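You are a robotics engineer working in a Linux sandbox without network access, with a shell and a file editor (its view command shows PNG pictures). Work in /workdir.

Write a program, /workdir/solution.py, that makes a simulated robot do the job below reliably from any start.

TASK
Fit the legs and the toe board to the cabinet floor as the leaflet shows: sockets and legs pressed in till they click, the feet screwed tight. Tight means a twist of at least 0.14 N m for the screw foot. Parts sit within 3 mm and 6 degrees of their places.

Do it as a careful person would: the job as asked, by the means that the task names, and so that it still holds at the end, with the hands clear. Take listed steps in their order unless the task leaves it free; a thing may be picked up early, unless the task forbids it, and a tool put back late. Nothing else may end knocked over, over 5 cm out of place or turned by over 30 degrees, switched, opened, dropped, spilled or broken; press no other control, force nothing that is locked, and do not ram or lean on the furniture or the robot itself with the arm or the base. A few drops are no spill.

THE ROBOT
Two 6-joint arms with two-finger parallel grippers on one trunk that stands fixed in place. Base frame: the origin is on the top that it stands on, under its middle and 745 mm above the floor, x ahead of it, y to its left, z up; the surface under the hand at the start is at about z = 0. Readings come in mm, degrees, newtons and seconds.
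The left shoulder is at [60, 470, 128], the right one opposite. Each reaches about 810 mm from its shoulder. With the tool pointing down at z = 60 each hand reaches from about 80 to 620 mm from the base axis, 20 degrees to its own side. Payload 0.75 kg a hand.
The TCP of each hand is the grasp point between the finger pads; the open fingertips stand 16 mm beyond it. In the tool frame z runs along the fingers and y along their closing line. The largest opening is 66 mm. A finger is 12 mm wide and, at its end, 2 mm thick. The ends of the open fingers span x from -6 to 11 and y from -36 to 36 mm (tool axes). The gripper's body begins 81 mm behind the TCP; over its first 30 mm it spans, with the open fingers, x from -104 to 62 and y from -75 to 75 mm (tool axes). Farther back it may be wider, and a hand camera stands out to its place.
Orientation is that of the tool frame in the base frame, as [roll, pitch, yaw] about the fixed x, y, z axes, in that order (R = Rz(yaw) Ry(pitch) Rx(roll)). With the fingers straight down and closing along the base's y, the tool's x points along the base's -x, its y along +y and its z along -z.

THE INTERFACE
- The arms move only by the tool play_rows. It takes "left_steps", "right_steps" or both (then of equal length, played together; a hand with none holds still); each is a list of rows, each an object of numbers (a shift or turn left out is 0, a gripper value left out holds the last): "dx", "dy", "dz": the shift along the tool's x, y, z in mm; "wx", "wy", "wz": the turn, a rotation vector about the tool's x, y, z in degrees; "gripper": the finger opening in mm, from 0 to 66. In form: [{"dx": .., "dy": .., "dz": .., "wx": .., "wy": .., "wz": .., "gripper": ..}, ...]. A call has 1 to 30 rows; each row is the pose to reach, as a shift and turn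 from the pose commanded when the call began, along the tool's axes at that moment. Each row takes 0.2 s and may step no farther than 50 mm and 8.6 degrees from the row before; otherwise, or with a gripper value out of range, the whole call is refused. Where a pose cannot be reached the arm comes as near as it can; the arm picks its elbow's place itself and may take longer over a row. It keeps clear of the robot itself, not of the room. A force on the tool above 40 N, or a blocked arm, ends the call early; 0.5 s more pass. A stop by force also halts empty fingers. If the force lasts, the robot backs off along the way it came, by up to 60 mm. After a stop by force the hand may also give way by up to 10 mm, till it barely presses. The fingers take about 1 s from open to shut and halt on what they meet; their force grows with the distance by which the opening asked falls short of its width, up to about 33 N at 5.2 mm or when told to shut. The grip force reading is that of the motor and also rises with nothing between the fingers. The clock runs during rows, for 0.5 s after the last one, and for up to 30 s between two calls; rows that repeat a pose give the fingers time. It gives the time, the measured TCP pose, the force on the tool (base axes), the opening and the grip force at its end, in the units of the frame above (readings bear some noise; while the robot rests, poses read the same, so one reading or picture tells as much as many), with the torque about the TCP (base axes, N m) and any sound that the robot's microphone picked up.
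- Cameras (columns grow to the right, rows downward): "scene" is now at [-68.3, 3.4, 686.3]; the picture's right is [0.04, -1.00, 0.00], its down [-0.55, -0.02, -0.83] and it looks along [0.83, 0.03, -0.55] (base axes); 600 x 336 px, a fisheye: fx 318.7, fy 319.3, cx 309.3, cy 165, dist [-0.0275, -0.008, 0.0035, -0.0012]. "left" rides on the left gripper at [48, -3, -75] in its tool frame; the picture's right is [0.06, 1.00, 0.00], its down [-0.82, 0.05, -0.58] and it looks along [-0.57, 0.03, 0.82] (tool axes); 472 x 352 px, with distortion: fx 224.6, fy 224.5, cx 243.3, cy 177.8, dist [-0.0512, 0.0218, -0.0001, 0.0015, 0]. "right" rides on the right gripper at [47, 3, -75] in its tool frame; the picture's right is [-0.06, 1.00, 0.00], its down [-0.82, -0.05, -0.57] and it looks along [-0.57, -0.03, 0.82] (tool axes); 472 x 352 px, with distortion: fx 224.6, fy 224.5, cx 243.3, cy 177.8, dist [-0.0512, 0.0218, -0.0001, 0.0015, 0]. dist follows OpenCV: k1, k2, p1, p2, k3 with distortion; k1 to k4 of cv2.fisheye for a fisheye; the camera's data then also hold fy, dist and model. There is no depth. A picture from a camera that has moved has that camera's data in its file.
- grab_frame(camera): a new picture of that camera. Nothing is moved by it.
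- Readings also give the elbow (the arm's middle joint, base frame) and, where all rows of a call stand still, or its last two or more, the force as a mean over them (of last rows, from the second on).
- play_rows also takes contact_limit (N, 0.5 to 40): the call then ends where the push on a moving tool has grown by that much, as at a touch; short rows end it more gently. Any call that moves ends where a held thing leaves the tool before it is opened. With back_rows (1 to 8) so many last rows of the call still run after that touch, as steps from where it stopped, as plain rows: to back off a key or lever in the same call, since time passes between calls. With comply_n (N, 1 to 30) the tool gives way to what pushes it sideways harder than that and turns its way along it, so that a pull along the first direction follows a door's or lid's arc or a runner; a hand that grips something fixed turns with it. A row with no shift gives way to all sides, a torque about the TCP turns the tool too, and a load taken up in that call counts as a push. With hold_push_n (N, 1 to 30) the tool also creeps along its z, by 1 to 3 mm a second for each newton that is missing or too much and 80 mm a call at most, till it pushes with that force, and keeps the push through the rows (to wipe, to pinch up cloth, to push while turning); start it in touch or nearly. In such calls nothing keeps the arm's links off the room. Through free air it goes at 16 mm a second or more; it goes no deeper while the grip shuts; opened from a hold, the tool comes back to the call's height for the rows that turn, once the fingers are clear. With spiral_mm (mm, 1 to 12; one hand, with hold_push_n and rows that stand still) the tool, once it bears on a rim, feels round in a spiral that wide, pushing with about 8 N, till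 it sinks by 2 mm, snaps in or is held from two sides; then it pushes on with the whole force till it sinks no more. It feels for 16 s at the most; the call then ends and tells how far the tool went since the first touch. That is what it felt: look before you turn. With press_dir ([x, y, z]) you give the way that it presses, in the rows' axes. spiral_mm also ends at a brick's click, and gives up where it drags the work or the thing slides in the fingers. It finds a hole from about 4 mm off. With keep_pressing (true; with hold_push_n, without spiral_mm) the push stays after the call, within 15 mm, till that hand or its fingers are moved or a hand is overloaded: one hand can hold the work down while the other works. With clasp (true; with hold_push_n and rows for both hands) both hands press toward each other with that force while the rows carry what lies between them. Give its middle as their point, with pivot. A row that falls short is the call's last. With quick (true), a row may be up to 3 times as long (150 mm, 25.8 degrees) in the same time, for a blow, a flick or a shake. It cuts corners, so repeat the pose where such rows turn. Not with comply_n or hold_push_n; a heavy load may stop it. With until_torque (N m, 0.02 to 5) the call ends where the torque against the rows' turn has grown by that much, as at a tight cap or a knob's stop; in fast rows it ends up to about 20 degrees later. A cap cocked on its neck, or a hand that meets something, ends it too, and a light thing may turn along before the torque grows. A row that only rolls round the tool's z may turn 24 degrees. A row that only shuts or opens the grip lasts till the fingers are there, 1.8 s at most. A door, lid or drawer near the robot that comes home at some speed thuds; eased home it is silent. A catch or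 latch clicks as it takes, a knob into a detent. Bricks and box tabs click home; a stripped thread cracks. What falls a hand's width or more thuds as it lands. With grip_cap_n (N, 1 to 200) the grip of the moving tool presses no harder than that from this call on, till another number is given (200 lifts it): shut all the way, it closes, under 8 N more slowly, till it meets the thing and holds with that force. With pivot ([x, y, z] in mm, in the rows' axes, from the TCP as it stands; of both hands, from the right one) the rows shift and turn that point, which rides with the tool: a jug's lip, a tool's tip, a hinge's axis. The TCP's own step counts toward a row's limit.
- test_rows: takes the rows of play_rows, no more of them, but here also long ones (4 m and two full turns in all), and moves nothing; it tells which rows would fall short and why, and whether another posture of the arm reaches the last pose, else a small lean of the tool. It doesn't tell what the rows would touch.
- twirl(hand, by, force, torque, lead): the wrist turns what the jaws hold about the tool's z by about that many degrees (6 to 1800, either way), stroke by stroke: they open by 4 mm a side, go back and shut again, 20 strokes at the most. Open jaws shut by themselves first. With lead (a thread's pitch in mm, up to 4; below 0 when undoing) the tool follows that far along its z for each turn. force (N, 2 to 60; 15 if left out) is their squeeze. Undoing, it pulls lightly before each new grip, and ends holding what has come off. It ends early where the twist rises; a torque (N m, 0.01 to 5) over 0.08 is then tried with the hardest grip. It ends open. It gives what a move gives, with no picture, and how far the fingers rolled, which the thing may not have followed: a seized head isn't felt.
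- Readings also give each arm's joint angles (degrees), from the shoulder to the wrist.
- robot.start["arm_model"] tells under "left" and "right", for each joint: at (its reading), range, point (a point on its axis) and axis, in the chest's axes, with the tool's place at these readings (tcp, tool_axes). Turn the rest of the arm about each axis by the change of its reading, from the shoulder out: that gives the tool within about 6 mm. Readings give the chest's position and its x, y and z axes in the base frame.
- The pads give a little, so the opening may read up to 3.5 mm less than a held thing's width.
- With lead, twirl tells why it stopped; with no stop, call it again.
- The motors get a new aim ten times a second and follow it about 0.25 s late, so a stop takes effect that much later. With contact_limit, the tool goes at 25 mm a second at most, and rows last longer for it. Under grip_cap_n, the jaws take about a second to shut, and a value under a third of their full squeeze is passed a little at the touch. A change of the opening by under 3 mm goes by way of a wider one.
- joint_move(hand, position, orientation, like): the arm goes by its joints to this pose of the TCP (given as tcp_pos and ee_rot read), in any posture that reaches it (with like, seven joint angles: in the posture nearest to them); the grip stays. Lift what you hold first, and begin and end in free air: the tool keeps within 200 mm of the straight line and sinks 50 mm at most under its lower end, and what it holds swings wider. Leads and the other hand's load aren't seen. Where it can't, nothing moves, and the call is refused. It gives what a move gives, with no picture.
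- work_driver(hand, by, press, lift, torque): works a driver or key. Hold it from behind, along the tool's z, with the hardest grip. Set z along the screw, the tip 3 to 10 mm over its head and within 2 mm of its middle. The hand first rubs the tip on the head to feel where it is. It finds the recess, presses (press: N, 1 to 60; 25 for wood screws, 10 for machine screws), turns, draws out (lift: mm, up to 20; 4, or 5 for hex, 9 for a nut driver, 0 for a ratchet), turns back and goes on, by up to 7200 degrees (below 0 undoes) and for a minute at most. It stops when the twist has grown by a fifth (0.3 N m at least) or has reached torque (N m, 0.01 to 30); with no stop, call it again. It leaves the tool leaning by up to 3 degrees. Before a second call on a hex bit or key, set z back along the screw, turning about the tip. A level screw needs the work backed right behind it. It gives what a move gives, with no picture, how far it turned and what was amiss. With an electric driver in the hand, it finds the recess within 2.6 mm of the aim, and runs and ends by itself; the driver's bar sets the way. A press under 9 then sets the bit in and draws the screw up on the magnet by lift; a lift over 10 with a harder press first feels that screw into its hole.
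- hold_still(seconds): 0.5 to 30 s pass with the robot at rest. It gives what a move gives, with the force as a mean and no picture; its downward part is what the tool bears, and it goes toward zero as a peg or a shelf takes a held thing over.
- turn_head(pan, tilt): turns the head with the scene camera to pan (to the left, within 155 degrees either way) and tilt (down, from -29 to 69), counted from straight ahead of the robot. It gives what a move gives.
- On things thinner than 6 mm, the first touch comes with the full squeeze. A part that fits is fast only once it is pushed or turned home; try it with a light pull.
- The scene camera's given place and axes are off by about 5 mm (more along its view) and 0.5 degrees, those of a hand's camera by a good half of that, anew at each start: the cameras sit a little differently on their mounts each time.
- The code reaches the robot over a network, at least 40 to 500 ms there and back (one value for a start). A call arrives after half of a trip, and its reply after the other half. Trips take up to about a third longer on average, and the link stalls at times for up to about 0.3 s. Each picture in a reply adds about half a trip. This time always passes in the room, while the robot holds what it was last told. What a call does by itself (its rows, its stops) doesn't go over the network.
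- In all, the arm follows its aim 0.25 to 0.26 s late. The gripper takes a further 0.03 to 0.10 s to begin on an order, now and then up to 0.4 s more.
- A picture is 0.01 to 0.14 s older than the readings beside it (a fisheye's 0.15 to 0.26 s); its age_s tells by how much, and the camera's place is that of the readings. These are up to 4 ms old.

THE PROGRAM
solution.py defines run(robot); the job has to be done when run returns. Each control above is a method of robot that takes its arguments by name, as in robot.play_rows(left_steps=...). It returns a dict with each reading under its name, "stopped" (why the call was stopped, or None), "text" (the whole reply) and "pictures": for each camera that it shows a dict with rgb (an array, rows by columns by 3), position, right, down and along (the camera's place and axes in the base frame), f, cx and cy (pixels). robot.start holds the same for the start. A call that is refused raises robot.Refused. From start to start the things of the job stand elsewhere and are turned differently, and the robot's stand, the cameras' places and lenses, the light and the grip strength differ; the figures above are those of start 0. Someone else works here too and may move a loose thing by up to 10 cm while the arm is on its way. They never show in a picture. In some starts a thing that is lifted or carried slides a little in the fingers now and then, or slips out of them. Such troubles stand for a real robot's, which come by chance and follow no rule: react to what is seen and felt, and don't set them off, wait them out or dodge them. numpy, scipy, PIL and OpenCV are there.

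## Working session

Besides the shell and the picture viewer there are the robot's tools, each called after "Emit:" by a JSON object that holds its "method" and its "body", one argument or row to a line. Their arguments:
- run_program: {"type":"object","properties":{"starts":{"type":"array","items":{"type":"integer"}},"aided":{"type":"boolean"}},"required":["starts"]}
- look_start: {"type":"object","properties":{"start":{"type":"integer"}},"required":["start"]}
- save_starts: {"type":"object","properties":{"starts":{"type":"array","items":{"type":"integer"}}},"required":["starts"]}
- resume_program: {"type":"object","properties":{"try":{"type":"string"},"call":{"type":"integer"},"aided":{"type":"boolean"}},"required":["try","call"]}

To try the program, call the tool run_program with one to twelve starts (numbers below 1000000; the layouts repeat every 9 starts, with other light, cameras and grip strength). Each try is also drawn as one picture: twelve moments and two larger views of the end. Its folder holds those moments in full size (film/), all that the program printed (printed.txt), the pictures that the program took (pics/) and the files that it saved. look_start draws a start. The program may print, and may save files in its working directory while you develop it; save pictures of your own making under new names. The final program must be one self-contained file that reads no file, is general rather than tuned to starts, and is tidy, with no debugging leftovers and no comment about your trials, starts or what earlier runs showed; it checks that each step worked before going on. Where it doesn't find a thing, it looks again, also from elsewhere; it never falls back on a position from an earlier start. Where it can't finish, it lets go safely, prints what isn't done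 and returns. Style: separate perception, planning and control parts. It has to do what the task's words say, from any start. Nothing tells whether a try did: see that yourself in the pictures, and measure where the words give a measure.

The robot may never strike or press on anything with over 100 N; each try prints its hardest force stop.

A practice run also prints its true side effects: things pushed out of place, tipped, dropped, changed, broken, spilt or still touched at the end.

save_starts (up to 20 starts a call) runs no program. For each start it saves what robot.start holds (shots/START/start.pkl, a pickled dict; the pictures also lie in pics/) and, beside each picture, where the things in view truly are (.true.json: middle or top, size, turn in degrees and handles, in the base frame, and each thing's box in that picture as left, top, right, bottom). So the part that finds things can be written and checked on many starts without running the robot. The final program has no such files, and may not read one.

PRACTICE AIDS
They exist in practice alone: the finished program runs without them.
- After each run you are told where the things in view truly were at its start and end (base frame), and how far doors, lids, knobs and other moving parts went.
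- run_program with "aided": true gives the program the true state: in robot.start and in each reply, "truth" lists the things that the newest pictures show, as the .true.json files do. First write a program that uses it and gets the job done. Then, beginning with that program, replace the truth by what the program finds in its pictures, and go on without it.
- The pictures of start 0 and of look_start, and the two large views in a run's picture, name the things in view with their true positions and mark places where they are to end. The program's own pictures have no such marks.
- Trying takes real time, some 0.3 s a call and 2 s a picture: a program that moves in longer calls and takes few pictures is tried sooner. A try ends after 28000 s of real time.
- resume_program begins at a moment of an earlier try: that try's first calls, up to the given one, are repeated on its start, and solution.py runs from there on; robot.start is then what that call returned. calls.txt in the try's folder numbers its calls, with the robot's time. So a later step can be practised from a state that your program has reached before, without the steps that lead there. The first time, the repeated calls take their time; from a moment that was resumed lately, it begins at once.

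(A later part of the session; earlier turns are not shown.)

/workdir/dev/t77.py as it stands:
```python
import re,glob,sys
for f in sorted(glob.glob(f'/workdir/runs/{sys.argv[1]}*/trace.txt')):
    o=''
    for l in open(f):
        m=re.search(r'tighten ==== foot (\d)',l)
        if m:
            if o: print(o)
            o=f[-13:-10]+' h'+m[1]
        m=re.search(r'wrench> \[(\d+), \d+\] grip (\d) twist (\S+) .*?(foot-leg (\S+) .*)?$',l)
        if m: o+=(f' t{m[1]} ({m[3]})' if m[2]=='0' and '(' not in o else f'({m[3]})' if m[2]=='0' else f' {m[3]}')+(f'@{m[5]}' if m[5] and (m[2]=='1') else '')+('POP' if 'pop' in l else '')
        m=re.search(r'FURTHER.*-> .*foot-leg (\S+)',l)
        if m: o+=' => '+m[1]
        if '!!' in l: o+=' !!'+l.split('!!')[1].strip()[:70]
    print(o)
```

Emit:
{"method": "run_program", "body": {
  "starts": [799,800,801,802,803,804,805,806,807,808,809,816]
}}

```text
start 799: the program ran to its end; ended at 1857 s after 846 calls; force stops 0; side effects: none; picture: runs/030_start799/film.png
truly, at the start (base frame, mm): toe clip middle [439.0, -150.0, 31.0], turned 90.0 degrees; toe clip middle [439.0, -235.0, 31.0], turned 90.0 degrees; short toe board middle [520.0, 435.0, 52.0], turned 180.0 degrees; leg socket middle [635.0, -150.0, 33.0], turned 90.0 degrees; cabinet leg middle [637.0, 280.0, 46.0], turned 90.0 degrees; screw foot middle [637.0, 358.0, 32.0], turned 90.0 degrees; leg socket middle [550.0, -150.0, 33.0], turned 90.0 degrees; cabinet leg middle [559.0, 280.0, 46.0], turned 90.0 degrees; screw foot middle [559.0, 358.0, 32.0], turned 90.0 degrees; leg socket middle [635.0, -235.0, 33.0], turned 90.0 degrees; cabinet leg middle [481.0, 280.0, 46.0], turned 90.0 degrees; screw foot middle [481.0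, 358.0, 32.0], turned 90.0 degrees; leg socket middle [550.0, -235.0, 33.0], turned 90.0 degrees; cabinet leg middle [403.0, 280.0, 46.0], turned 90.0 degrees; screw foot middle [403.0, 358.0, 32.0], turned 90.0 degrees; legs leaflet middle [173.0, 137.0, 133.0], turned 91.0 degrees
truly, at the end (base frame, mm): toe clip middle [458.0, 175.0, 49.0], turned 90.0 degrees; toe clip middle [458.0, -35.0, 49.0], turned 90.0 degrees; short toe board middle [429.0, 71.0, 73.0], turned 90.0 degrees; leg socket middle [604.0, -35.0, 38.0], turned -20.0 degrees; cabinet leg middle [474.0, -35.0, 68.0], turned -69.0 degrees; screw foot middle [474.0, -35.0, 102.0], turned -98.0 degrees; leg socket middle [604.0, 175.0, 38.0], turned 21.0 degrees; cabinet leg middle [474.0, 175.0, 68.0], turned -67.0 degrees; screw foot middle [474.0, 175.0, 102.0], turned -96.0 degrees; cabinet leg middle [604.0, 175.0, 68.0], turned -30.0 degrees; screw foot middle [604.0, 175.0, 102.0], turned -80.0 degrees; cabinet leg middle [604.0, -35.0, 68.0], turned -133.0 degrees; screw foot middle [604.0, -35.0, 102.0], turned -110.0 degrees
trouble: the left arm stopped in row 9 (left hand): the held thing left the tool; the commanded pose is now the measured one
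done: sockets, legs, clips, feet and toe board are fitted
cpu 89 time 1856.7 calls 846

start 800: the program ran to its end; ended at 1796 s after 777 calls; force stops 0; side effects: none; picture: runs/030_start800/film.png
truly, at the start (base frame, mm): toe clip middle [439.0, -150.0, 31.0], turned 90.0 degrees; toe clip middle [439.0, -235.0, 31.0], turned 90.0 degrees; short toe board middle [520.0, 435.0, 52.0], turned 180.0 degrees; leg socket middle [635.0, -150.0, 33.0], turned 90.0 degrees; cabinet leg middle [637.0, 280.0, 46.0], turned 90.0 degrees; screw foot middle [637.0, 358.0, 32.0], turned 90.0 degrees; leg socket middle [550.0, -150.0, 33.0], turned 90.0 degrees; cabinet leg middle [559.0, 280.0, 46.0], turned 90.0 degrees; screw foot middle [559.0, 358.0, 32.0], turned 90.0 degrees; leg socket middle [635.0, -235.0, 33.0], turned 90.0 degrees; cabinet leg middle [481.0, 280.0, 46.0], turned 90.0 degrees; screw foot middle [481.0, 358.0, 32.0], turned 90.0 degrees; leg socket middle [550.0, -235.0, 33.0], turned 90.0 degrees; cabinet leg middle [403.0, 280.0, 46.0], turned 90.0 degrees; screw foot middle [403.0, 358.0, 32.0], turned 90.0 degrees; legs leaflet middle [171.0, 172.0, 133.0], turned 90.0 degrees
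truly, at the end (base frame, mm): toe clip middle [459.0, 175.0, 49.0], turned 90.0 degrees; toe clip middle [459.0, -35.0, 49.0], turned 90.0 degrees; short toe board middle [431.0, 69.0, 73.0], turned 90.0 degrees; leg socket middle [604.0, -35.0, 38.0], turned -14.0 degrees; cabinet leg middle [474.0, -35.0, 68.0], turned -40.0 degrees; screw foot middle [474.0, -35.0, 102.0], turned -140.0 degrees; leg socket middle [605.0, 175.0, 38.0], turned 19.0 degrees; cabinet leg middle [605.0, 175.0, 68.0], turned -61.0 degrees; screw foot middle [604.0, -35.0, 102.0], turned 168.0 degrees; screw foot middle [475.0, 175.0, 102.0], turned -88.0 degrees; cabinet leg middle [604.0, -35.0, 68.0], turned -152.0 degrees; screw foot middle [605.0, 175.0, 102.0], turned -81.0 degrees
done: sockets, legs, clips, feet and toe board are fitted
cpu 41 time 1795.8 calls 777

start 801: the program ran to its end; ended at 2017 s after 911 calls; force stops 0; side effects: none; picture: runs/030_start801/film.png
truly, at the start (base frame, mm): toe clip middle [439.0, -150.0, 31.0], turned 90.0 degrees; toe clip middle [439.0, -235.0, 31.0], turned 90.0 degrees; short toe board middle [520.0, 435.0, 52.0], turned 180.0 degrees; leg socket middle [635.0, -150.0, 33.0], turned 90.0 degrees; cabinet leg middle [637.0, 280.0, 46.0], turned 90.0 degrees; screw foot middle [637.0, 358.0, 32.0], turned 90.0 degrees; leg socket middle [550.0, -150.0, 33.0], turned 90.0 degrees; cabinet leg middle [559.0, 280.0, 46.0], turned 90.0 degrees; screw foot middle [559.0, 358.0, 32.0], turned 90.0 degrees; leg socket middle [635.0, -235.0, 33.0], turned 90.0 degrees; cabinet leg middle [481.0, 280.0, 46.0], turned 90.0 degrees; screw foot middle [481.0, 358.0, 32.0], turned 90.0 degrees; leg socket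 middle [550.0, -235.0, 33.0], turned 90.0 degrees; cabinet leg middle [403.0, 280.0, 46.0], turned 90.0 degrees; screw foot middle [403.0, 358.0, 32.0], turned 90.0 degrees; legs leaflet middle [174.0, 25.0, 133.0], turned 90.0 degrees
truly, at the end (base frame, mm): toe clip middle [459.0, 175.0, 49.0], turned 90.0 degrees; toe clip middle [459.0, -35.0, 49.0], turned 90.0 degrees; short toe board middle [431.0, 69.0, 73.0], turned 90.0 degrees; leg socket middle [606.0, -35.0, 38.0], turned -41.0 degrees; cabinet leg middle [476.0, -35.0, 68.0], turned -66.0 degrees; screw foot middle [476.0, -35.0, 102.0], turned -95.0 degrees; leg socket middle [606.0, 175.0, 38.0], turned 6.0 degrees; cabinet leg middle [606.0, 175.0, 68.0], turned -28.0 degrees; screw foot middle [606.0, 175.0, 102.0], turned -78.0 degrees; cabinet leg middle [476.0, 175.0, 68.0], turned -46.0 degrees; screw foot middle [476.0, 175.0, 102.0], turned -86.0 degrees; cabinet leg middle [606.0, -35.0, 68.0], turned 173.0 degrees; screw foot middle [606.0, -35.0, 102.0], turned -137.0 degrees
trouble: the left arm cannot reach [613. -37. 111.]
trouble: the left arm stopped in row 13 (left hand): the held thing left the tool; the commanded pose is now the measured one
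trouble: the fingers missed the clip
done: sockets, legs, clips, feet and toe board are fitted
cpu 116 time 2016.9 calls 911

start 802: the program ran to its end; ended at 1788 s after 763 calls; force stops 0; side effects: none; picture: runs/030_start802/film.png
truly, at the start (base frame, mm): toe clip middle [439.0, -150.0, 31.0], turned 90.0 degrees; toe clip middle [439.0, -235.0, 31.0], turned 90.0 degrees; short toe board middle [520.0, 435.0, 52.0], turned 180.0 degrees; leg socket middle [635.0, -150.0, 33.0], turned 90.0 degrees; cabinet leg middle [637.0, 280.0, 46.0], turned 90.0 degrees; screw foot middle [637.0, 358.0, 32.0], turned 90.0 degrees; leg socket middle [550.0, -150.0, 33.0], turned 90.0 degrees; cabinet leg middle [559.0, 280.0, 46.0], turned 90.0 degrees; screw foot middle [559.0, 358.0, 32.0], turned 90.0 degrees; leg socket middle [635.0, -235.0, 33.0], turned 90.0 degrees; cabinet leg middle [481.0, 280.0, 46.0], turned 90.0 degrees; screw foot middle [481.0, 358.0, 32.0], turned 90.0 degrees; leg socket middle [550.0, -235.0, 33.0], turned 90.0 degrees; cabinet leg middle [403.0, 280.0, 46.0], turned 90.0 degrees; screw foot middle [403.0, 358.0, 32.0], turned 90.0 degrees; legs leaflet middle [176.0, 58.0, 133.0], turned 93.0 degrees
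truly, at the end (base frame, mm): toe clip middle [461.0, 175.0, 49.0], turned 90.0 degrees; toe clip middle [461.0, -34.0, 49.0], turned 90.0 degrees; short toe board middle [433.0, 69.0, 73.0], turned 90.0 degrees; leg socket middle [606.0, -35.0, 38.0], turned -23.0 degrees; cabinet leg middle [476.0, -35.0, 68.0], turned -66.0 degrees; screw foot middle [476.0, -35.0, 102.0], turned -96.0 degrees; cabinet leg middle [606.0, 175.0, 68.0], turned -42.0 degrees; screw foot middle [606.0, 175.0, 102.0], turned -84.0 degrees; cabinet leg middle [476.0, 175.0, 68.0], turned -36.0 degrees; screw foot middle [476.0, 175.0, 102.0], turned -107.0 degrees; leg socket middle [606.0, 175.0, 38.0], turned 4.0 degrees; cabinet leg middle [606.0, -35.0, 68.0], turned -155.0 degrees; screw foot middle [606.0, -35.0, 102.0], turned -103.0 degrees
done: sockets, legs, clips, feet and toe board are fitted
cpu 41 time 1787.5 calls 763

start 803: the program ran to its end; ended at 1811 s after 779 calls; force stops 0; side effects: none; picture: runs/030_start803/film.png
truly, at the start (base frame, mm): toe clip middle [439.0, -150.0, 31.0], turned 90.0 degrees; toe clip middle [439.0, -235.0, 31.0], turned 90.0 degrees; short toe board middle [520.0, 435.0, 52.0], turned 180.0 degrees; leg socket middle [635.0, -150.0, 33.0], turned 90.0 degrees; cabinet leg middle [637.0, 280.0, 46.0], turned 90.0 degrees; screw foot middle [637.0, 358.0, 32.0], turned 90.0 degrees; leg socket middle [550.0, -150.0, 33.0], turned 90.0 degrees; cabinet leg middle [559.0, 280.0, 46.0], turned 90.0 degrees; screw foot middle [559.0, 358.0, 32.0], turned 90.0 degrees; leg socket middle [635.0, -235.0, 33.0], turned 90.0 degrees; cabinet leg middle [481.0, 280.0, 46.0], turned 90.0 degrees; screw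 foot middle [481.0, 358.0, 32.0], turned 90.0 degrees; leg socket middle [550.0, -235.0, 33.0], turned 90.0 degrees; cabinet leg middle [403.0, 280.0, 46.0], turned 90.0 degrees; screw foot middle [403.0, 358.0, 32.0], turned 90.0 degrees; legs leaflet middle [177.0, 20.0, 133.0], turned 89.0 degrees
truly, at the end (base frame, mm): toe clip middle [458.0, 176.0, 49.0], turned 90.0 degrees; toe clip middle [459.0, -35.0, 49.0], turned 90.0 degrees; short toe board middle [430.0, 71.0, 73.0], turned 90.0 degrees; cabinet leg middle [475.0, -35.0, 68.0], turned -71.0 degrees; screw foot middle [475.0, -35.0, 102.0], turned -103.0 degrees; leg socket middle [605.0, 176.0, 38.0], turned 19.0 degrees; cabinet leg middle [605.0, 176.0, 68.0], turned -41.0 degrees; screw foot middle [605.0, 176.0, 102.0], turned -81.0 degrees; leg socket middle [605.0, -34.0, 38.0], turned -30.0 degrees; cabinet leg middle [475.0, 175.0, 68.0], turned -36.0 degrees; screw foot middle [475.0, 175.0, 102.0], turned -93.0 degrees; cabinet leg middle [605.0, -34.0, 68.0], turned -128.0 degrees; screw foot middle [605.0, -34.0, 102.0], turned -78.0 degrees
done: sockets, legs, clips, feet and toe board are fitted
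cpu 42 time 1810.8 calls 779

start 804: the program ran to its end; ended at 1901 s after 800 calls; force stops 0; side effects: none; picture: runs/030_start804/film.png
truly, at the start (base frame, mm): toe clip middle [439.0, -150.0, 31.0], turned 90.0 degrees; toe clip middle [439.0, -235.0, 31.0], turned 90.0 degrees; short toe board middle [520.0, 435.0, 52.0], turned 180.0 degrees; leg socket middle [635.0, -150.0, 33.0], turned 90.0 degrees; cabinet leg middle [637.0, 280.0, 46.0], turned 90.0 degrees; screw foot middle [637.0, 358.0, 32.0], turned 90.0 degrees; leg socket middle [550.0, -150.0, 33.0], turned 90.0 degrees; cabinet leg middle [559.0, 280.0, 46.0], turned 90.0 degrees; screw foot middle [559.0, 358.0, 32.0], turned 90.0 degrees; leg socket middle [635.0, -235.0, 33.0], turned 90.0 degrees; cabinet leg middle [481.0, 280.0, 46.0], turned 90.0 degrees; screw foot middle [481.0, 358.0, 32.0], turned 90.0 degrees; leg socket middle [550.0, -235.0, 33.0], turned 90.0 degrees; cabinet leg middle [403.0, 280.0, 46.0], turned 90.0 degrees; screw foot middle [403.0, 358.0, 32.0], turned 90.0 degrees; legs leaflet middle [176.0, -11.0, 133.0], turned 89.0 degrees
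truly, at the end (base frame, mm): toe clip middle [458.0, 176.0, 49.0], turned 90.0 degrees; toe clip middle [458.0, -34.0, 49.0], turned 90.0 degrees; short toe board middle [431.0, 71.0, 73.0], turned 90.0 degrees; leg socket middle [604.0, -34.0, 38.0], turned -19.0 degrees; cabinet leg middle [474.0, -34.0, 68.0], turned -50.0 degrees; screw foot middle [474.0, -34.0, 102.0], turned -80.0 degrees; cabinet leg middle [604.0, 176.0, 68.0], turned -39.0 degrees; screw foot middle [604.0, 176.0, 102.0], turned -78.0 degrees; cabinet leg middle [474.0, 176.0, 68.0], turned -14.0 degrees; screw foot middle [474.0, 176.0, 102.0], turned -85.0 degrees; leg socket middle [604.0, 176.0, 38.0], turned 18.0 degrees; cabinet leg middle [604.0, -34.0, 68.0], turned -129.0 degrees; screw foot middle [604.0, -34.0, 102.0], turned -89.0 degrees
done: sockets, legs, clips, feet and toe board are fitted
cpu 45 time 1900.9 calls 800

start 805: the program ran to its end; ended at 1732 s after 805 calls; force stops 0; side effects: none; picture: runs/030_start805/film.png
truly, at the start (base frame, mm): toe clip middle [439.0, -150.0, 31.0], turned 90.0 degrees; toe clip middle [439.0, -235.0, 31.0], turned 90.0 degrees; short toe board middle [520.0, 435.0, 52.0], turned -180.0 degrees; leg socket middle [635.0, -150.0, 33.0], turned 90.0 degrees; cabinet leg middle [637.0, 280.0, 46.0], turned 90.0 degrees; screw foot middle [637.0, 358.0, 32.0], turned 90.0 degrees; leg socket middle [550.0, -150.0, 33.0], turned 90.0 degrees; cabinet leg middle [559.0, 280.0, 46.0], turned 90.0 degrees; screw foot middle [559.0, 358.0, 32.0], turned 90.0 degrees; leg socket middle [635.0, -235.0, 33.0], turned 90.0 degrees; cabinet leg middle [481.0, 280.0, 46.0], turned 90.0 degrees; screw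 foot middle [481.0, 358.0, 32.0], turned 90.0 degrees; leg socket middle [550.0, -235.0, 33.0], turned 90.0 degrees; cabinet leg middle [403.0, 280.0, 46.0], turned 90.0 degrees; screw foot middle [403.0, 358.0, 32.0], turned 90.0 degrees; legs leaflet middle [179.0, 61.0, 133.0], turned 88.0 degrees
truly, at the end (base frame, mm): toe clip middle [458.0, 176.0, 49.0], turned 90.0 degrees; toe clip middle [459.0, -35.0, 49.0], turned 90.0 degrees; short toe board middle [431.0, 71.0, 73.0], turned 90.0 degrees; cabinet leg middle [474.0, 175.0, 68.0], turned -35.0 degrees; screw foot middle [474.0, -35.0, 102.0], turned -80.0 degrees; leg socket middle [604.0, 175.0, 38.0], turned 6.0 degrees; cabinet leg middle [474.0, -35.0, 68.0], turned -47.0 degrees; screw foot middle [604.0, -35.0, 102.0], turned -165.0 degrees; leg socket middle [604.0, -35.0, 38.0], turned -40.0 degrees; cabinet leg middle [604.0, 175.0, 68.0], turned -11.0 degrees; screw foot middle [604.0, 175.0, 102.0], turned -51.0 degrees; cabinet leg middle [604.0, -35.0, 68.0], turned -135.0 degrees; screw foot middle [474.0, 175.0, 102.0], turned -84.0 degrees
trouble: the left arm cannot reach [599. -31.  88.]
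done: sockets, legs, clips, feet and toe board are fitted
cpu 48 time 1732.4 calls 805

start 806: the program ran to its end; ended at 1713 s after 798 calls; force stops 0; side effects: none; picture: runs/030_start806/film.png
truly, at the start (base frame, mm): toe clip middle [439.0, -150.0, 31.0], turned 90.0 degrees; toe clip middle [439.0, -235.0, 31.0], turned 90.0 degrees; short toe board middle [520.0, 435.0, 52.0], turned 180.0 degrees; leg socket middle [635.0, -150.0, 33.0], turned 90.0 degrees; cabinet leg middle [637.0, 280.0, 46.0], turned 90.0 degrees; screw foot middle [637.0, 358.0, 32.0], turned 90.0 degrees; leg socket middle [550.0, -150.0, 33.0], turned 90.0 degrees; cabinet leg middle [559.0, 280.0, 46.0], turned 90.0 degrees; screw foot middle [559.0, 358.0, 32.0], turned 90.0 degrees; leg socket middle [635.0, -235.0, 33.0], turned 90.0 degrees; cabinet leg middle [481.0, 280.0, 46.0], turned 90.0 degrees; screw foot middle [481.0, 358.0, 32.0], turned 90.0 degrees; leg socket middle [550.0, -235.0, 33.0], turned 90.0 degrees; cabinet leg middle [403.0, 280.0, 46.0], turned 90.0 degrees; screw foot middle [403.0, 358.0, 32.0], turned 90.0 degrees; legs leaflet middle [170.0, 123.0, 133.0], turned 93.0 degrees
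truly, at the end (base frame, mm): toe clip middle [458.0, 176.0, 49.0], turned 90.0 degrees; toe clip middle [458.0, -34.0, 49.0], turned 90.0 degrees; short toe board middle [430.0, 70.0, 73.0], turned 90.0 degrees; leg socket middle [605.0, -34.0, 38.0], turned -71.0 degrees; cabinet leg middle [605.0, -34.0, 68.0], turned -61.0 degrees; screw foot middle [475.0, -34.0, 102.0], turned -96.0 degrees; leg socket middle [605.0, 176.0, 38.0], turned -9.0 degrees; cabinet leg middle [475.0, -34.0, 68.0], turned -86.0 degrees; screw foot middle [605.0, 176.0, 102.0], turned -100.0 degrees; cabinet leg middle [605.0, 176.0, 68.0], turned -40.0 degrees; screw foot middle [475.0, 176.0, 102.0], turned -97.0 degrees; cabinet leg middle [475.0, 176.0, 68.0], turned -16.0 degrees; screw foot middle [605.0, -34.0, 102.0], turned -170.0 degrees
done: sockets, legs, clips, feet and toe board are fitted
cpu 44 time 1713.1 calls 798

start 807: the program ran to its end; ended at 2018 s after 906 calls; force stops 0; side effects: none; picture: runs/030_start807/film.png
truly, at the start (base frame, mm): toe clip middle [439.0, -150.0, 31.0], turned 90.0 degrees; toe clip middle [439.0, -235.0, 31.0], turned 90.0 degrees; short toe board middle [520.0, 435.0, 52.0], turned -180.0 degrees; leg socket middle [635.0, -150.0, 33.0], turned 90.0 degrees; cabinet leg middle [637.0, 280.0, 46.0], turned 90.0 degrees; screw foot middle [637.0, 358.0, 32.0], turned 90.0 degrees; leg socket middle [550.0, -150.0, 33.0], turned 90.0 degrees; cabinet leg middle [559.0, 280.0, 46.0], turned 90.0 degrees; screw foot middle [559.0, 358.0, 32.0], turned 90.0 degrees; leg socket middle [635.0, -235.0, 33.0], turned 90.0 degrees; cabinet leg middle [481.0, 280.0, 46.0], turned 90.0 degrees; screw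 foot middle [481.0, 358.0, 32.0], turned 90.0 degrees; leg socket middle [550.0, -235.0, 33.0], turned 90.0 degrees; cabinet leg middle [403.0, 280.0, 46.0], turned 90.0 degrees; screw foot middle [403.0, 358.0, 32.0], turned 90.0 degrees; legs leaflet middle [179.0, 187.0, 133.0], turned 88.0 degrees
truly, at the end (base frame, mm): toe clip middle [458.0, 176.0, 49.0], turned 90.0 degrees; toe clip middle [459.0, -35.0, 49.0], turned 90.0 degrees; short toe board middle [431.0, 69.0, 73.0], turned 90.0 degrees; cabinet leg middle [475.0, -34.0, 68.0], turned -72.0 degrees; screw foot middle [605.0, -34.0, 102.0], turned -164.0 degrees; leg socket middle [605.0, -34.0, 38.0], turned -144.0 degrees; cabinet leg middle [605.0, -34.0, 68.0], turned -154.0 degrees; screw foot middle [605.0, 176.0, 102.0], turned -79.0 degrees; leg socket middle [605.0, 176.0, 38.0], turned 11.0 degrees; cabinet leg middle [605.0, 176.0, 68.0], turned -48.0 degrees; screw foot middle [475.0, 176.0, 102.0], turned -88.0 degrees; cabinet leg middle [475.0, 176.0, 68.0], turned -37.0 degrees; screw foot middle [475.0, -34.0, 102.0], turned -82.0 degrees
trouble: the board stands too high
done: sockets, legs, clips, feet and toe board are fitted
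cpu 51 time 2017.5 calls 906

start 808: the program ran to its end; ended at 1904 s after 788 calls; force stops 0; side effects: none; picture: runs/030_start808/film.png
truly, at the start (base frame, mm): toe clip middle [439.0, -150.0, 31.0], turned 90.0 degrees; toe clip middle [439.0, -235.0, 31.0], turned 90.0 degrees; short toe board middle [520.0, 435.0, 52.0], turned 180.0 degrees; leg socket middle [635.0, -150.0, 33.0], turned 90.0 degrees; cabinet leg middle [637.0, 280.0, 46.0], turned 90.0 degrees; screw foot middle [637.0, 358.0, 32.0], turned 90.0 degrees; leg socket middle [550.0, -150.0, 33.0], turned 90.0 degrees; cabinet leg middle [559.0, 280.0, 46.0], turned 90.0 degrees; screw foot middle [559.0, 358.0, 32.0], turned 90.0 degrees; leg socket middle [635.0, -235.0, 33.0], turned 90.0 degrees; cabinet leg middle [481.0, 280.0, 46.0], turned 90.0 degrees; screw foot middle [481.0, 358.0, 32.0], turned 90.0 degrees; leg socket middle [550.0, -235.0, 33.0], turned 90.0 degrees; cabinet leg middle [403.0, 280.0, 46.0], turned 90.0 degrees; screw foot middle [403.0, 358.0, 32.0], turned 90.0 degrees; legs leaflet middle [173.0, 137.0, 133.0], turned 91.0 degrees
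truly, at the end (base frame, mm): toe clip middle [458.0, 176.0, 49.0], turned 90.0 degrees; toe clip middle [459.0, -34.0, 49.0], turned 90.0 degrees; short toe board middle [430.0, 71.0, 73.0], turned 90.0 degrees; leg socket middle [605.0, -34.0, 38.0], turned -24.0 degrees; cabinet leg middle [475.0, -34.0, 68.0], turned -72.0 degrees; screw foot middle [475.0, -34.0, 102.0], turned -102.0 degrees; cabinet leg middle [605.0, 176.0, 68.0], turned -41.0 degrees; screw foot middle [605.0, 176.0, 102.0], turned -82.0 degrees; cabinet leg middle [475.0, 176.0, 68.0], turned -28.0 degrees; screw foot middle [475.0, 176.0, 102.0], turned -88.0 degrees; leg socket middle [605.0, 176.0, 38.0], turned 7.0 degrees; cabinet leg middle [605.0, -34.0, 68.0], turned -148.0 degrees; screw foot middle [605.0, -34.0, 102.0], turned -103.0 degrees
done: sockets, legs, clips, feet and toe board are fitted
cpu 51 time 1904.0 calls 788

start 809: the program ran to its end; ended at 1747 s after 797 calls; force stops 0; side effects: none; picture: runs/030_start809/film.png
truly, at the start (base frame, mm): toe clip middle [439.0, -150.0, 31.0], turned 90.0 degrees; toe clip middle [439.0, -235.0, 31.0], turned 90.0 degrees; short toe board middle [520.0, 435.0, 52.0], turned 180.0 degrees; leg socket middle [635.0, -150.0, 33.0], turned 90.0 degrees; cabinet leg middle [637.0, 280.0, 46.0], turned 90.0 degrees; screw foot middle [637.0, 358.0, 32.0], turned 90.0 degrees; leg socket middle [550.0, -150.0, 33.0], turned 90.0 degrees; cabinet leg middle [559.0, 280.0, 46.0], turned 90.0 degrees; screw foot middle [559.0, 358.0, 32.0], turned 90.0 degrees; leg socket middle [635.0, -235.0, 33.0], turned 90.0 degrees; cabinet leg middle [481.0, 280.0, 46.0], turned 90.0 degrees; screw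 foot middle [481.0, 358.0, 32.0], turned 90.0 degrees; leg socket middle [550.0, -235.0, 33.0], turned 90.0 degrees; cabinet leg middle [403.0, 280.0, 46.0], turned 90.0 degrees; screw foot middle [403.0, 358.0, 32.0], turned 90.0 degrees; cabinet floor panel middle [520.0, 70.0, 21.0], turned 90.0 degrees
truly, at the end (base frame, mm): toe clip middle [460.0, 175.0, 49.0], turned 90.0 degrees; toe clip middle [459.0, -35.0, 49.0], turned 90.0 degrees; short toe board middle [432.0, 69.0, 73.0], turned 90.0 degrees; leg socket middle [606.0, -36.0, 38.0], turned -8.0 degrees; cabinet leg middle [476.0, -35.0, 68.0], turned -38.0 degrees; screw foot middle [476.0, -35.0, 102.0], turned -127.0 degrees; leg socket middle [606.0, 174.0, 38.0], turned 12.0 degrees; cabinet leg middle [606.0, 174.0, 68.0], turned -45.0 degrees; screw foot middle [606.0, -36.0, 102.0], turned 174.0 degrees; cabinet leg middle [476.0, 175.0, 68.0], turned -75.0 degrees; screw foot middle [606.0, 174.0, 102.0], turned -85.0 degrees; cabinet leg middle [606.0, -36.0, 68.0], turned -147.0 degrees; screw foot middle [476.0, 175.0, 102.0], turned -96.0 degrees
done: sockets, legs, clips, feet and toe board are fitted
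cpu 45 time 1746.5 calls 797

start 816: the program ran to its end; ended at 1771 s after 849 calls; force stops 0; side effects: none; picture: runs/030_start816/film.png
truly, at the start (base frame, mm): toe clip middle [439.0, -150.0, 31.0], turned 90.0 degrees; toe clip middle [439.0, -235.0, 31.0], turned 90.0 degrees; short toe board middle [520.0, 435.0, 52.0], turned -180.0 degrees; leg socket middle [635.0, -150.0, 33.0], turned 90.0 degrees; cabinet leg middle [637.0, 280.0, 46.0], turned 90.0 degrees; screw foot middle [637.0, 358.0, 32.0], turned 90.0 degrees; leg socket middle [550.0, -150.0, 33.0], turned 90.0 degrees; cabinet leg middle [559.0, 280.0, 46.0], turned 90.0 degrees; screw foot middle [559.0, 358.0, 32.0], turned 90.0 degrees; leg socket middle [635.0, -235.0, 33.0], turned 90.0 degrees; cabinet leg middle [481.0, 280.0, 46.0], turned 90.0 degrees; screw foot middle [481.0, 358.0, 32.0], turned 90.0 degrees; leg socket middle [550.0, -235.0, 33.0], turned 90.0 degrees; cabinet leg middle [403.0, 280.0, 46.0], turned 90.0 degrees; screw foot middle [403.0, 358.0, 32.0], turned 90.0 degrees; legs leaflet middle [179.0, 187.0, 133.0], turned 88.0 degrees
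truly, at the end (base frame, mm): toe clip middle [460.0, 176.0, 49.0], turned 89.0 degrees; toe clip middle [459.0, -34.0, 49.0], turned 90.0 degrees; short toe board middle [431.0, 71.0, 73.0], turned 90.0 degrees; screw foot middle [606.0, -35.0, 102.0], turned -76.0 degrees; leg socket middle [606.0, -35.0, 38.0], turned -55.0 degrees; cabinet leg middle [606.0, 175.0, 68.0], turned -59.0 degrees; screw foot middle [606.0, 175.0, 102.0], turned -90.0 degrees; leg socket middle [606.0, 175.0, 38.0], turned 9.0 degrees; cabinet leg middle [476.0, -35.0, 68.0], turned -79.0 degrees; screw foot middle [476.0, 175.0, 102.0], turned -97.0 degrees; cabinet leg middle [606.0, -35.0, 68.0], turned -56.0 degrees; screw foot middle [476.0, -35.0, 102.0], turned -80.0 degrees
done: sockets, legs, clips, feet and toe board are fitted
cpu 45 time 1771.4 calls 849
```

```bash
cd /workdir; ls; wc -l src/*.py; python3 dev/t77.py 030 | tail -40
```

```text
dev
final_a.py
m.png
m2.png
mk.sh
pics
runs
shots
solution.py
src
src_v1
src_v2
src_v3
src_v4
src_v5
src_v6
start0
tools_montage.py
   100 src/a_geom.py
   189 src/b_shapes.py
   228 src/c_view.py
    96 src/d_kit.py
   253 src/e_search.py
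   118 src/f_kin.py
   447 src/g_plan.py
   214 src/h_arm.py
   469 src/i_skills.py
   103 src/j_job.py
  2217 total
801 h1 t14 (0.03)(0.03) 0.29 0.33 0.24 0.26 0.29
801 h2 t19 (0.05)(-0.06) 0.25 0.26 0.27 0.20 0.33
801 h0 t0 (0.07)(0.01) 0.27 0.27 0.31 0.27 0.26
802 h3 t39 (-0.11)(-0.06) 0.37 0.37 0.39 0.38 0.34
802 h1 t14 (-0.02)(-0.04) 0.28 0.33 0.24 0.29 0.22
802 h2 t18 (-0.02)(0.08) 0.18 0.31 0.34 0.30 0.19
802 h0 t0 (0.04)(0.01) 0.27 0.25 0.32 0.25 0.27
803 h3 t42 (0.05)(0.15) 0.26 0.35 0.37 0.36 0.39
803 h1 t16 (-0.03)(-0.01) 0.21 0.27 0.36 0.23 0.27
803 h2 t20 (-0.01)(0.01) 0.29 0.24 0.17 0.23 0.28
803 h0 t0 (0.01)(0.00) 0.30 0.29 0.25 0.26 0.27
804 h3 t39 (-0.11)(0.12) 0.12 0.33 0.22 0.35 0.28
804 h1 t14 (-0.02)(-0.02) 0.19 0.30 0.27 0.27 0.29
804 h2 t19 (0.03)(0.02) 0.27 0.22 0.28 0.26 0.26
804 h0 t0 (-0.03)(-0.00) 0.22 0.23 0.22 0.35 0.26
 !!put_in Trouble the left arm cannot reach [599. -31.  88.]
805 h3 t40 (0.13)(0.05) 0.33 0.31 0.30 0.39 0.33
805 h1 t14 (0.04)(0.05) 0.28 0.26 0.33 0.27 0.17
805 h2 t20 (0.07)(0.08) 0.17 0.26 0.31 0.31 0.23
805 h0 t0 (0.02)(0.02) 0.28 0.29 0.20 0.28 0.24
806 h3 t41 (0.16)(0.09) 0.23 0.37 0.34 0.35 0.12 0.36 0.38
806 h1 t14 (0.02)(0.03) 0.33 0.30 0.25 0.32 0.24
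806 h2 t15 (0.05)(-0.02) 0.29 0.21 0.16 0.33 0.19
806 h0 t0 (-0.01)(0.00) 0.22 0.25 0.27 0.24 0.25
807 h3 t37 (0.13)(0.13) 0.33 0.12 0.34 0.09 0.02 0.18 0.24 0.38
807 h1 t11 (0.01)(0.05) 0.29 0.20 0.27 0.30 0.25
807 h2 t20 (0.01)(-0.01) 0.27 0.28 0.29 0.25 0.26
807 h0 t0 (-0.00)(0.05) 0.31 0.29 0.27 0.28 0.32 !!put_in Trouble the board stands too high
808 h3 t39 (0.11)(0.01) 0.32 0.32 0.30 0.31 0.16
808 h1 t13 (-0.01)(0.01) 0.21 0.20 0.24 0.25 0.28
808 h2 t19 (0.02)(0.03) 0.23 0.28 0.28 0.31 0.30
808 h0 t0 (-0.03)(0.02) 0.30 0.28 0.24 0.22 0.25
809 h3 t40 (0.14)(0.14) 0.35 0.30 0.35 0.41 0.31
809 h1 t14 (0.00)(-0.03) 0.26 0.25 0.26 0.30 0.30
809 h2 t18 (0.09)(0.08) 0.22 0.27 0.20 0.29 0.28
809 h0 t0 (0.02)(0.01) 0.29 0.23 0.28 0.26 0.27
816 h3 t36 (0.06)(-0.13) 0.05 0.37 0.36 0.32 0.37
816 h1 t11 (0.01)(0.05) 0.31 0.25 0.28 0.29 0.24
816 h2 t19 (-0.01)(0.06) 0.21 0.31 0.26 0.17 0.30
816 h0 t0 (-0.01)(-0.02) 0.25 0.26 0.26 0.33 0.28
```

```bash
cd /workdir; cat src/*.py > final_b.py; python3 -m py_compile final_b.py && cp final_b.py solution.py; grep -n "open(\|pickle\|imwrite\|truth\|\.save" solution.py; python3 -m pyflakes solution.py 2>/dev/null; wc solution.py; ls runs | tail -15
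```

```text
1607:    def open(self):
1885:        arm.open()
1928:            arm.open()
2065:            arm.open()
2076:            arm.open()
  2217  14136 114834 solution.py
029_start789
029_start790
029_start798
030_start799
030_start800
030_start801
030_start802
030_start803
030_start804
030_start805
030_start806
030_start807
030_start808
030_start809
030_start816
```

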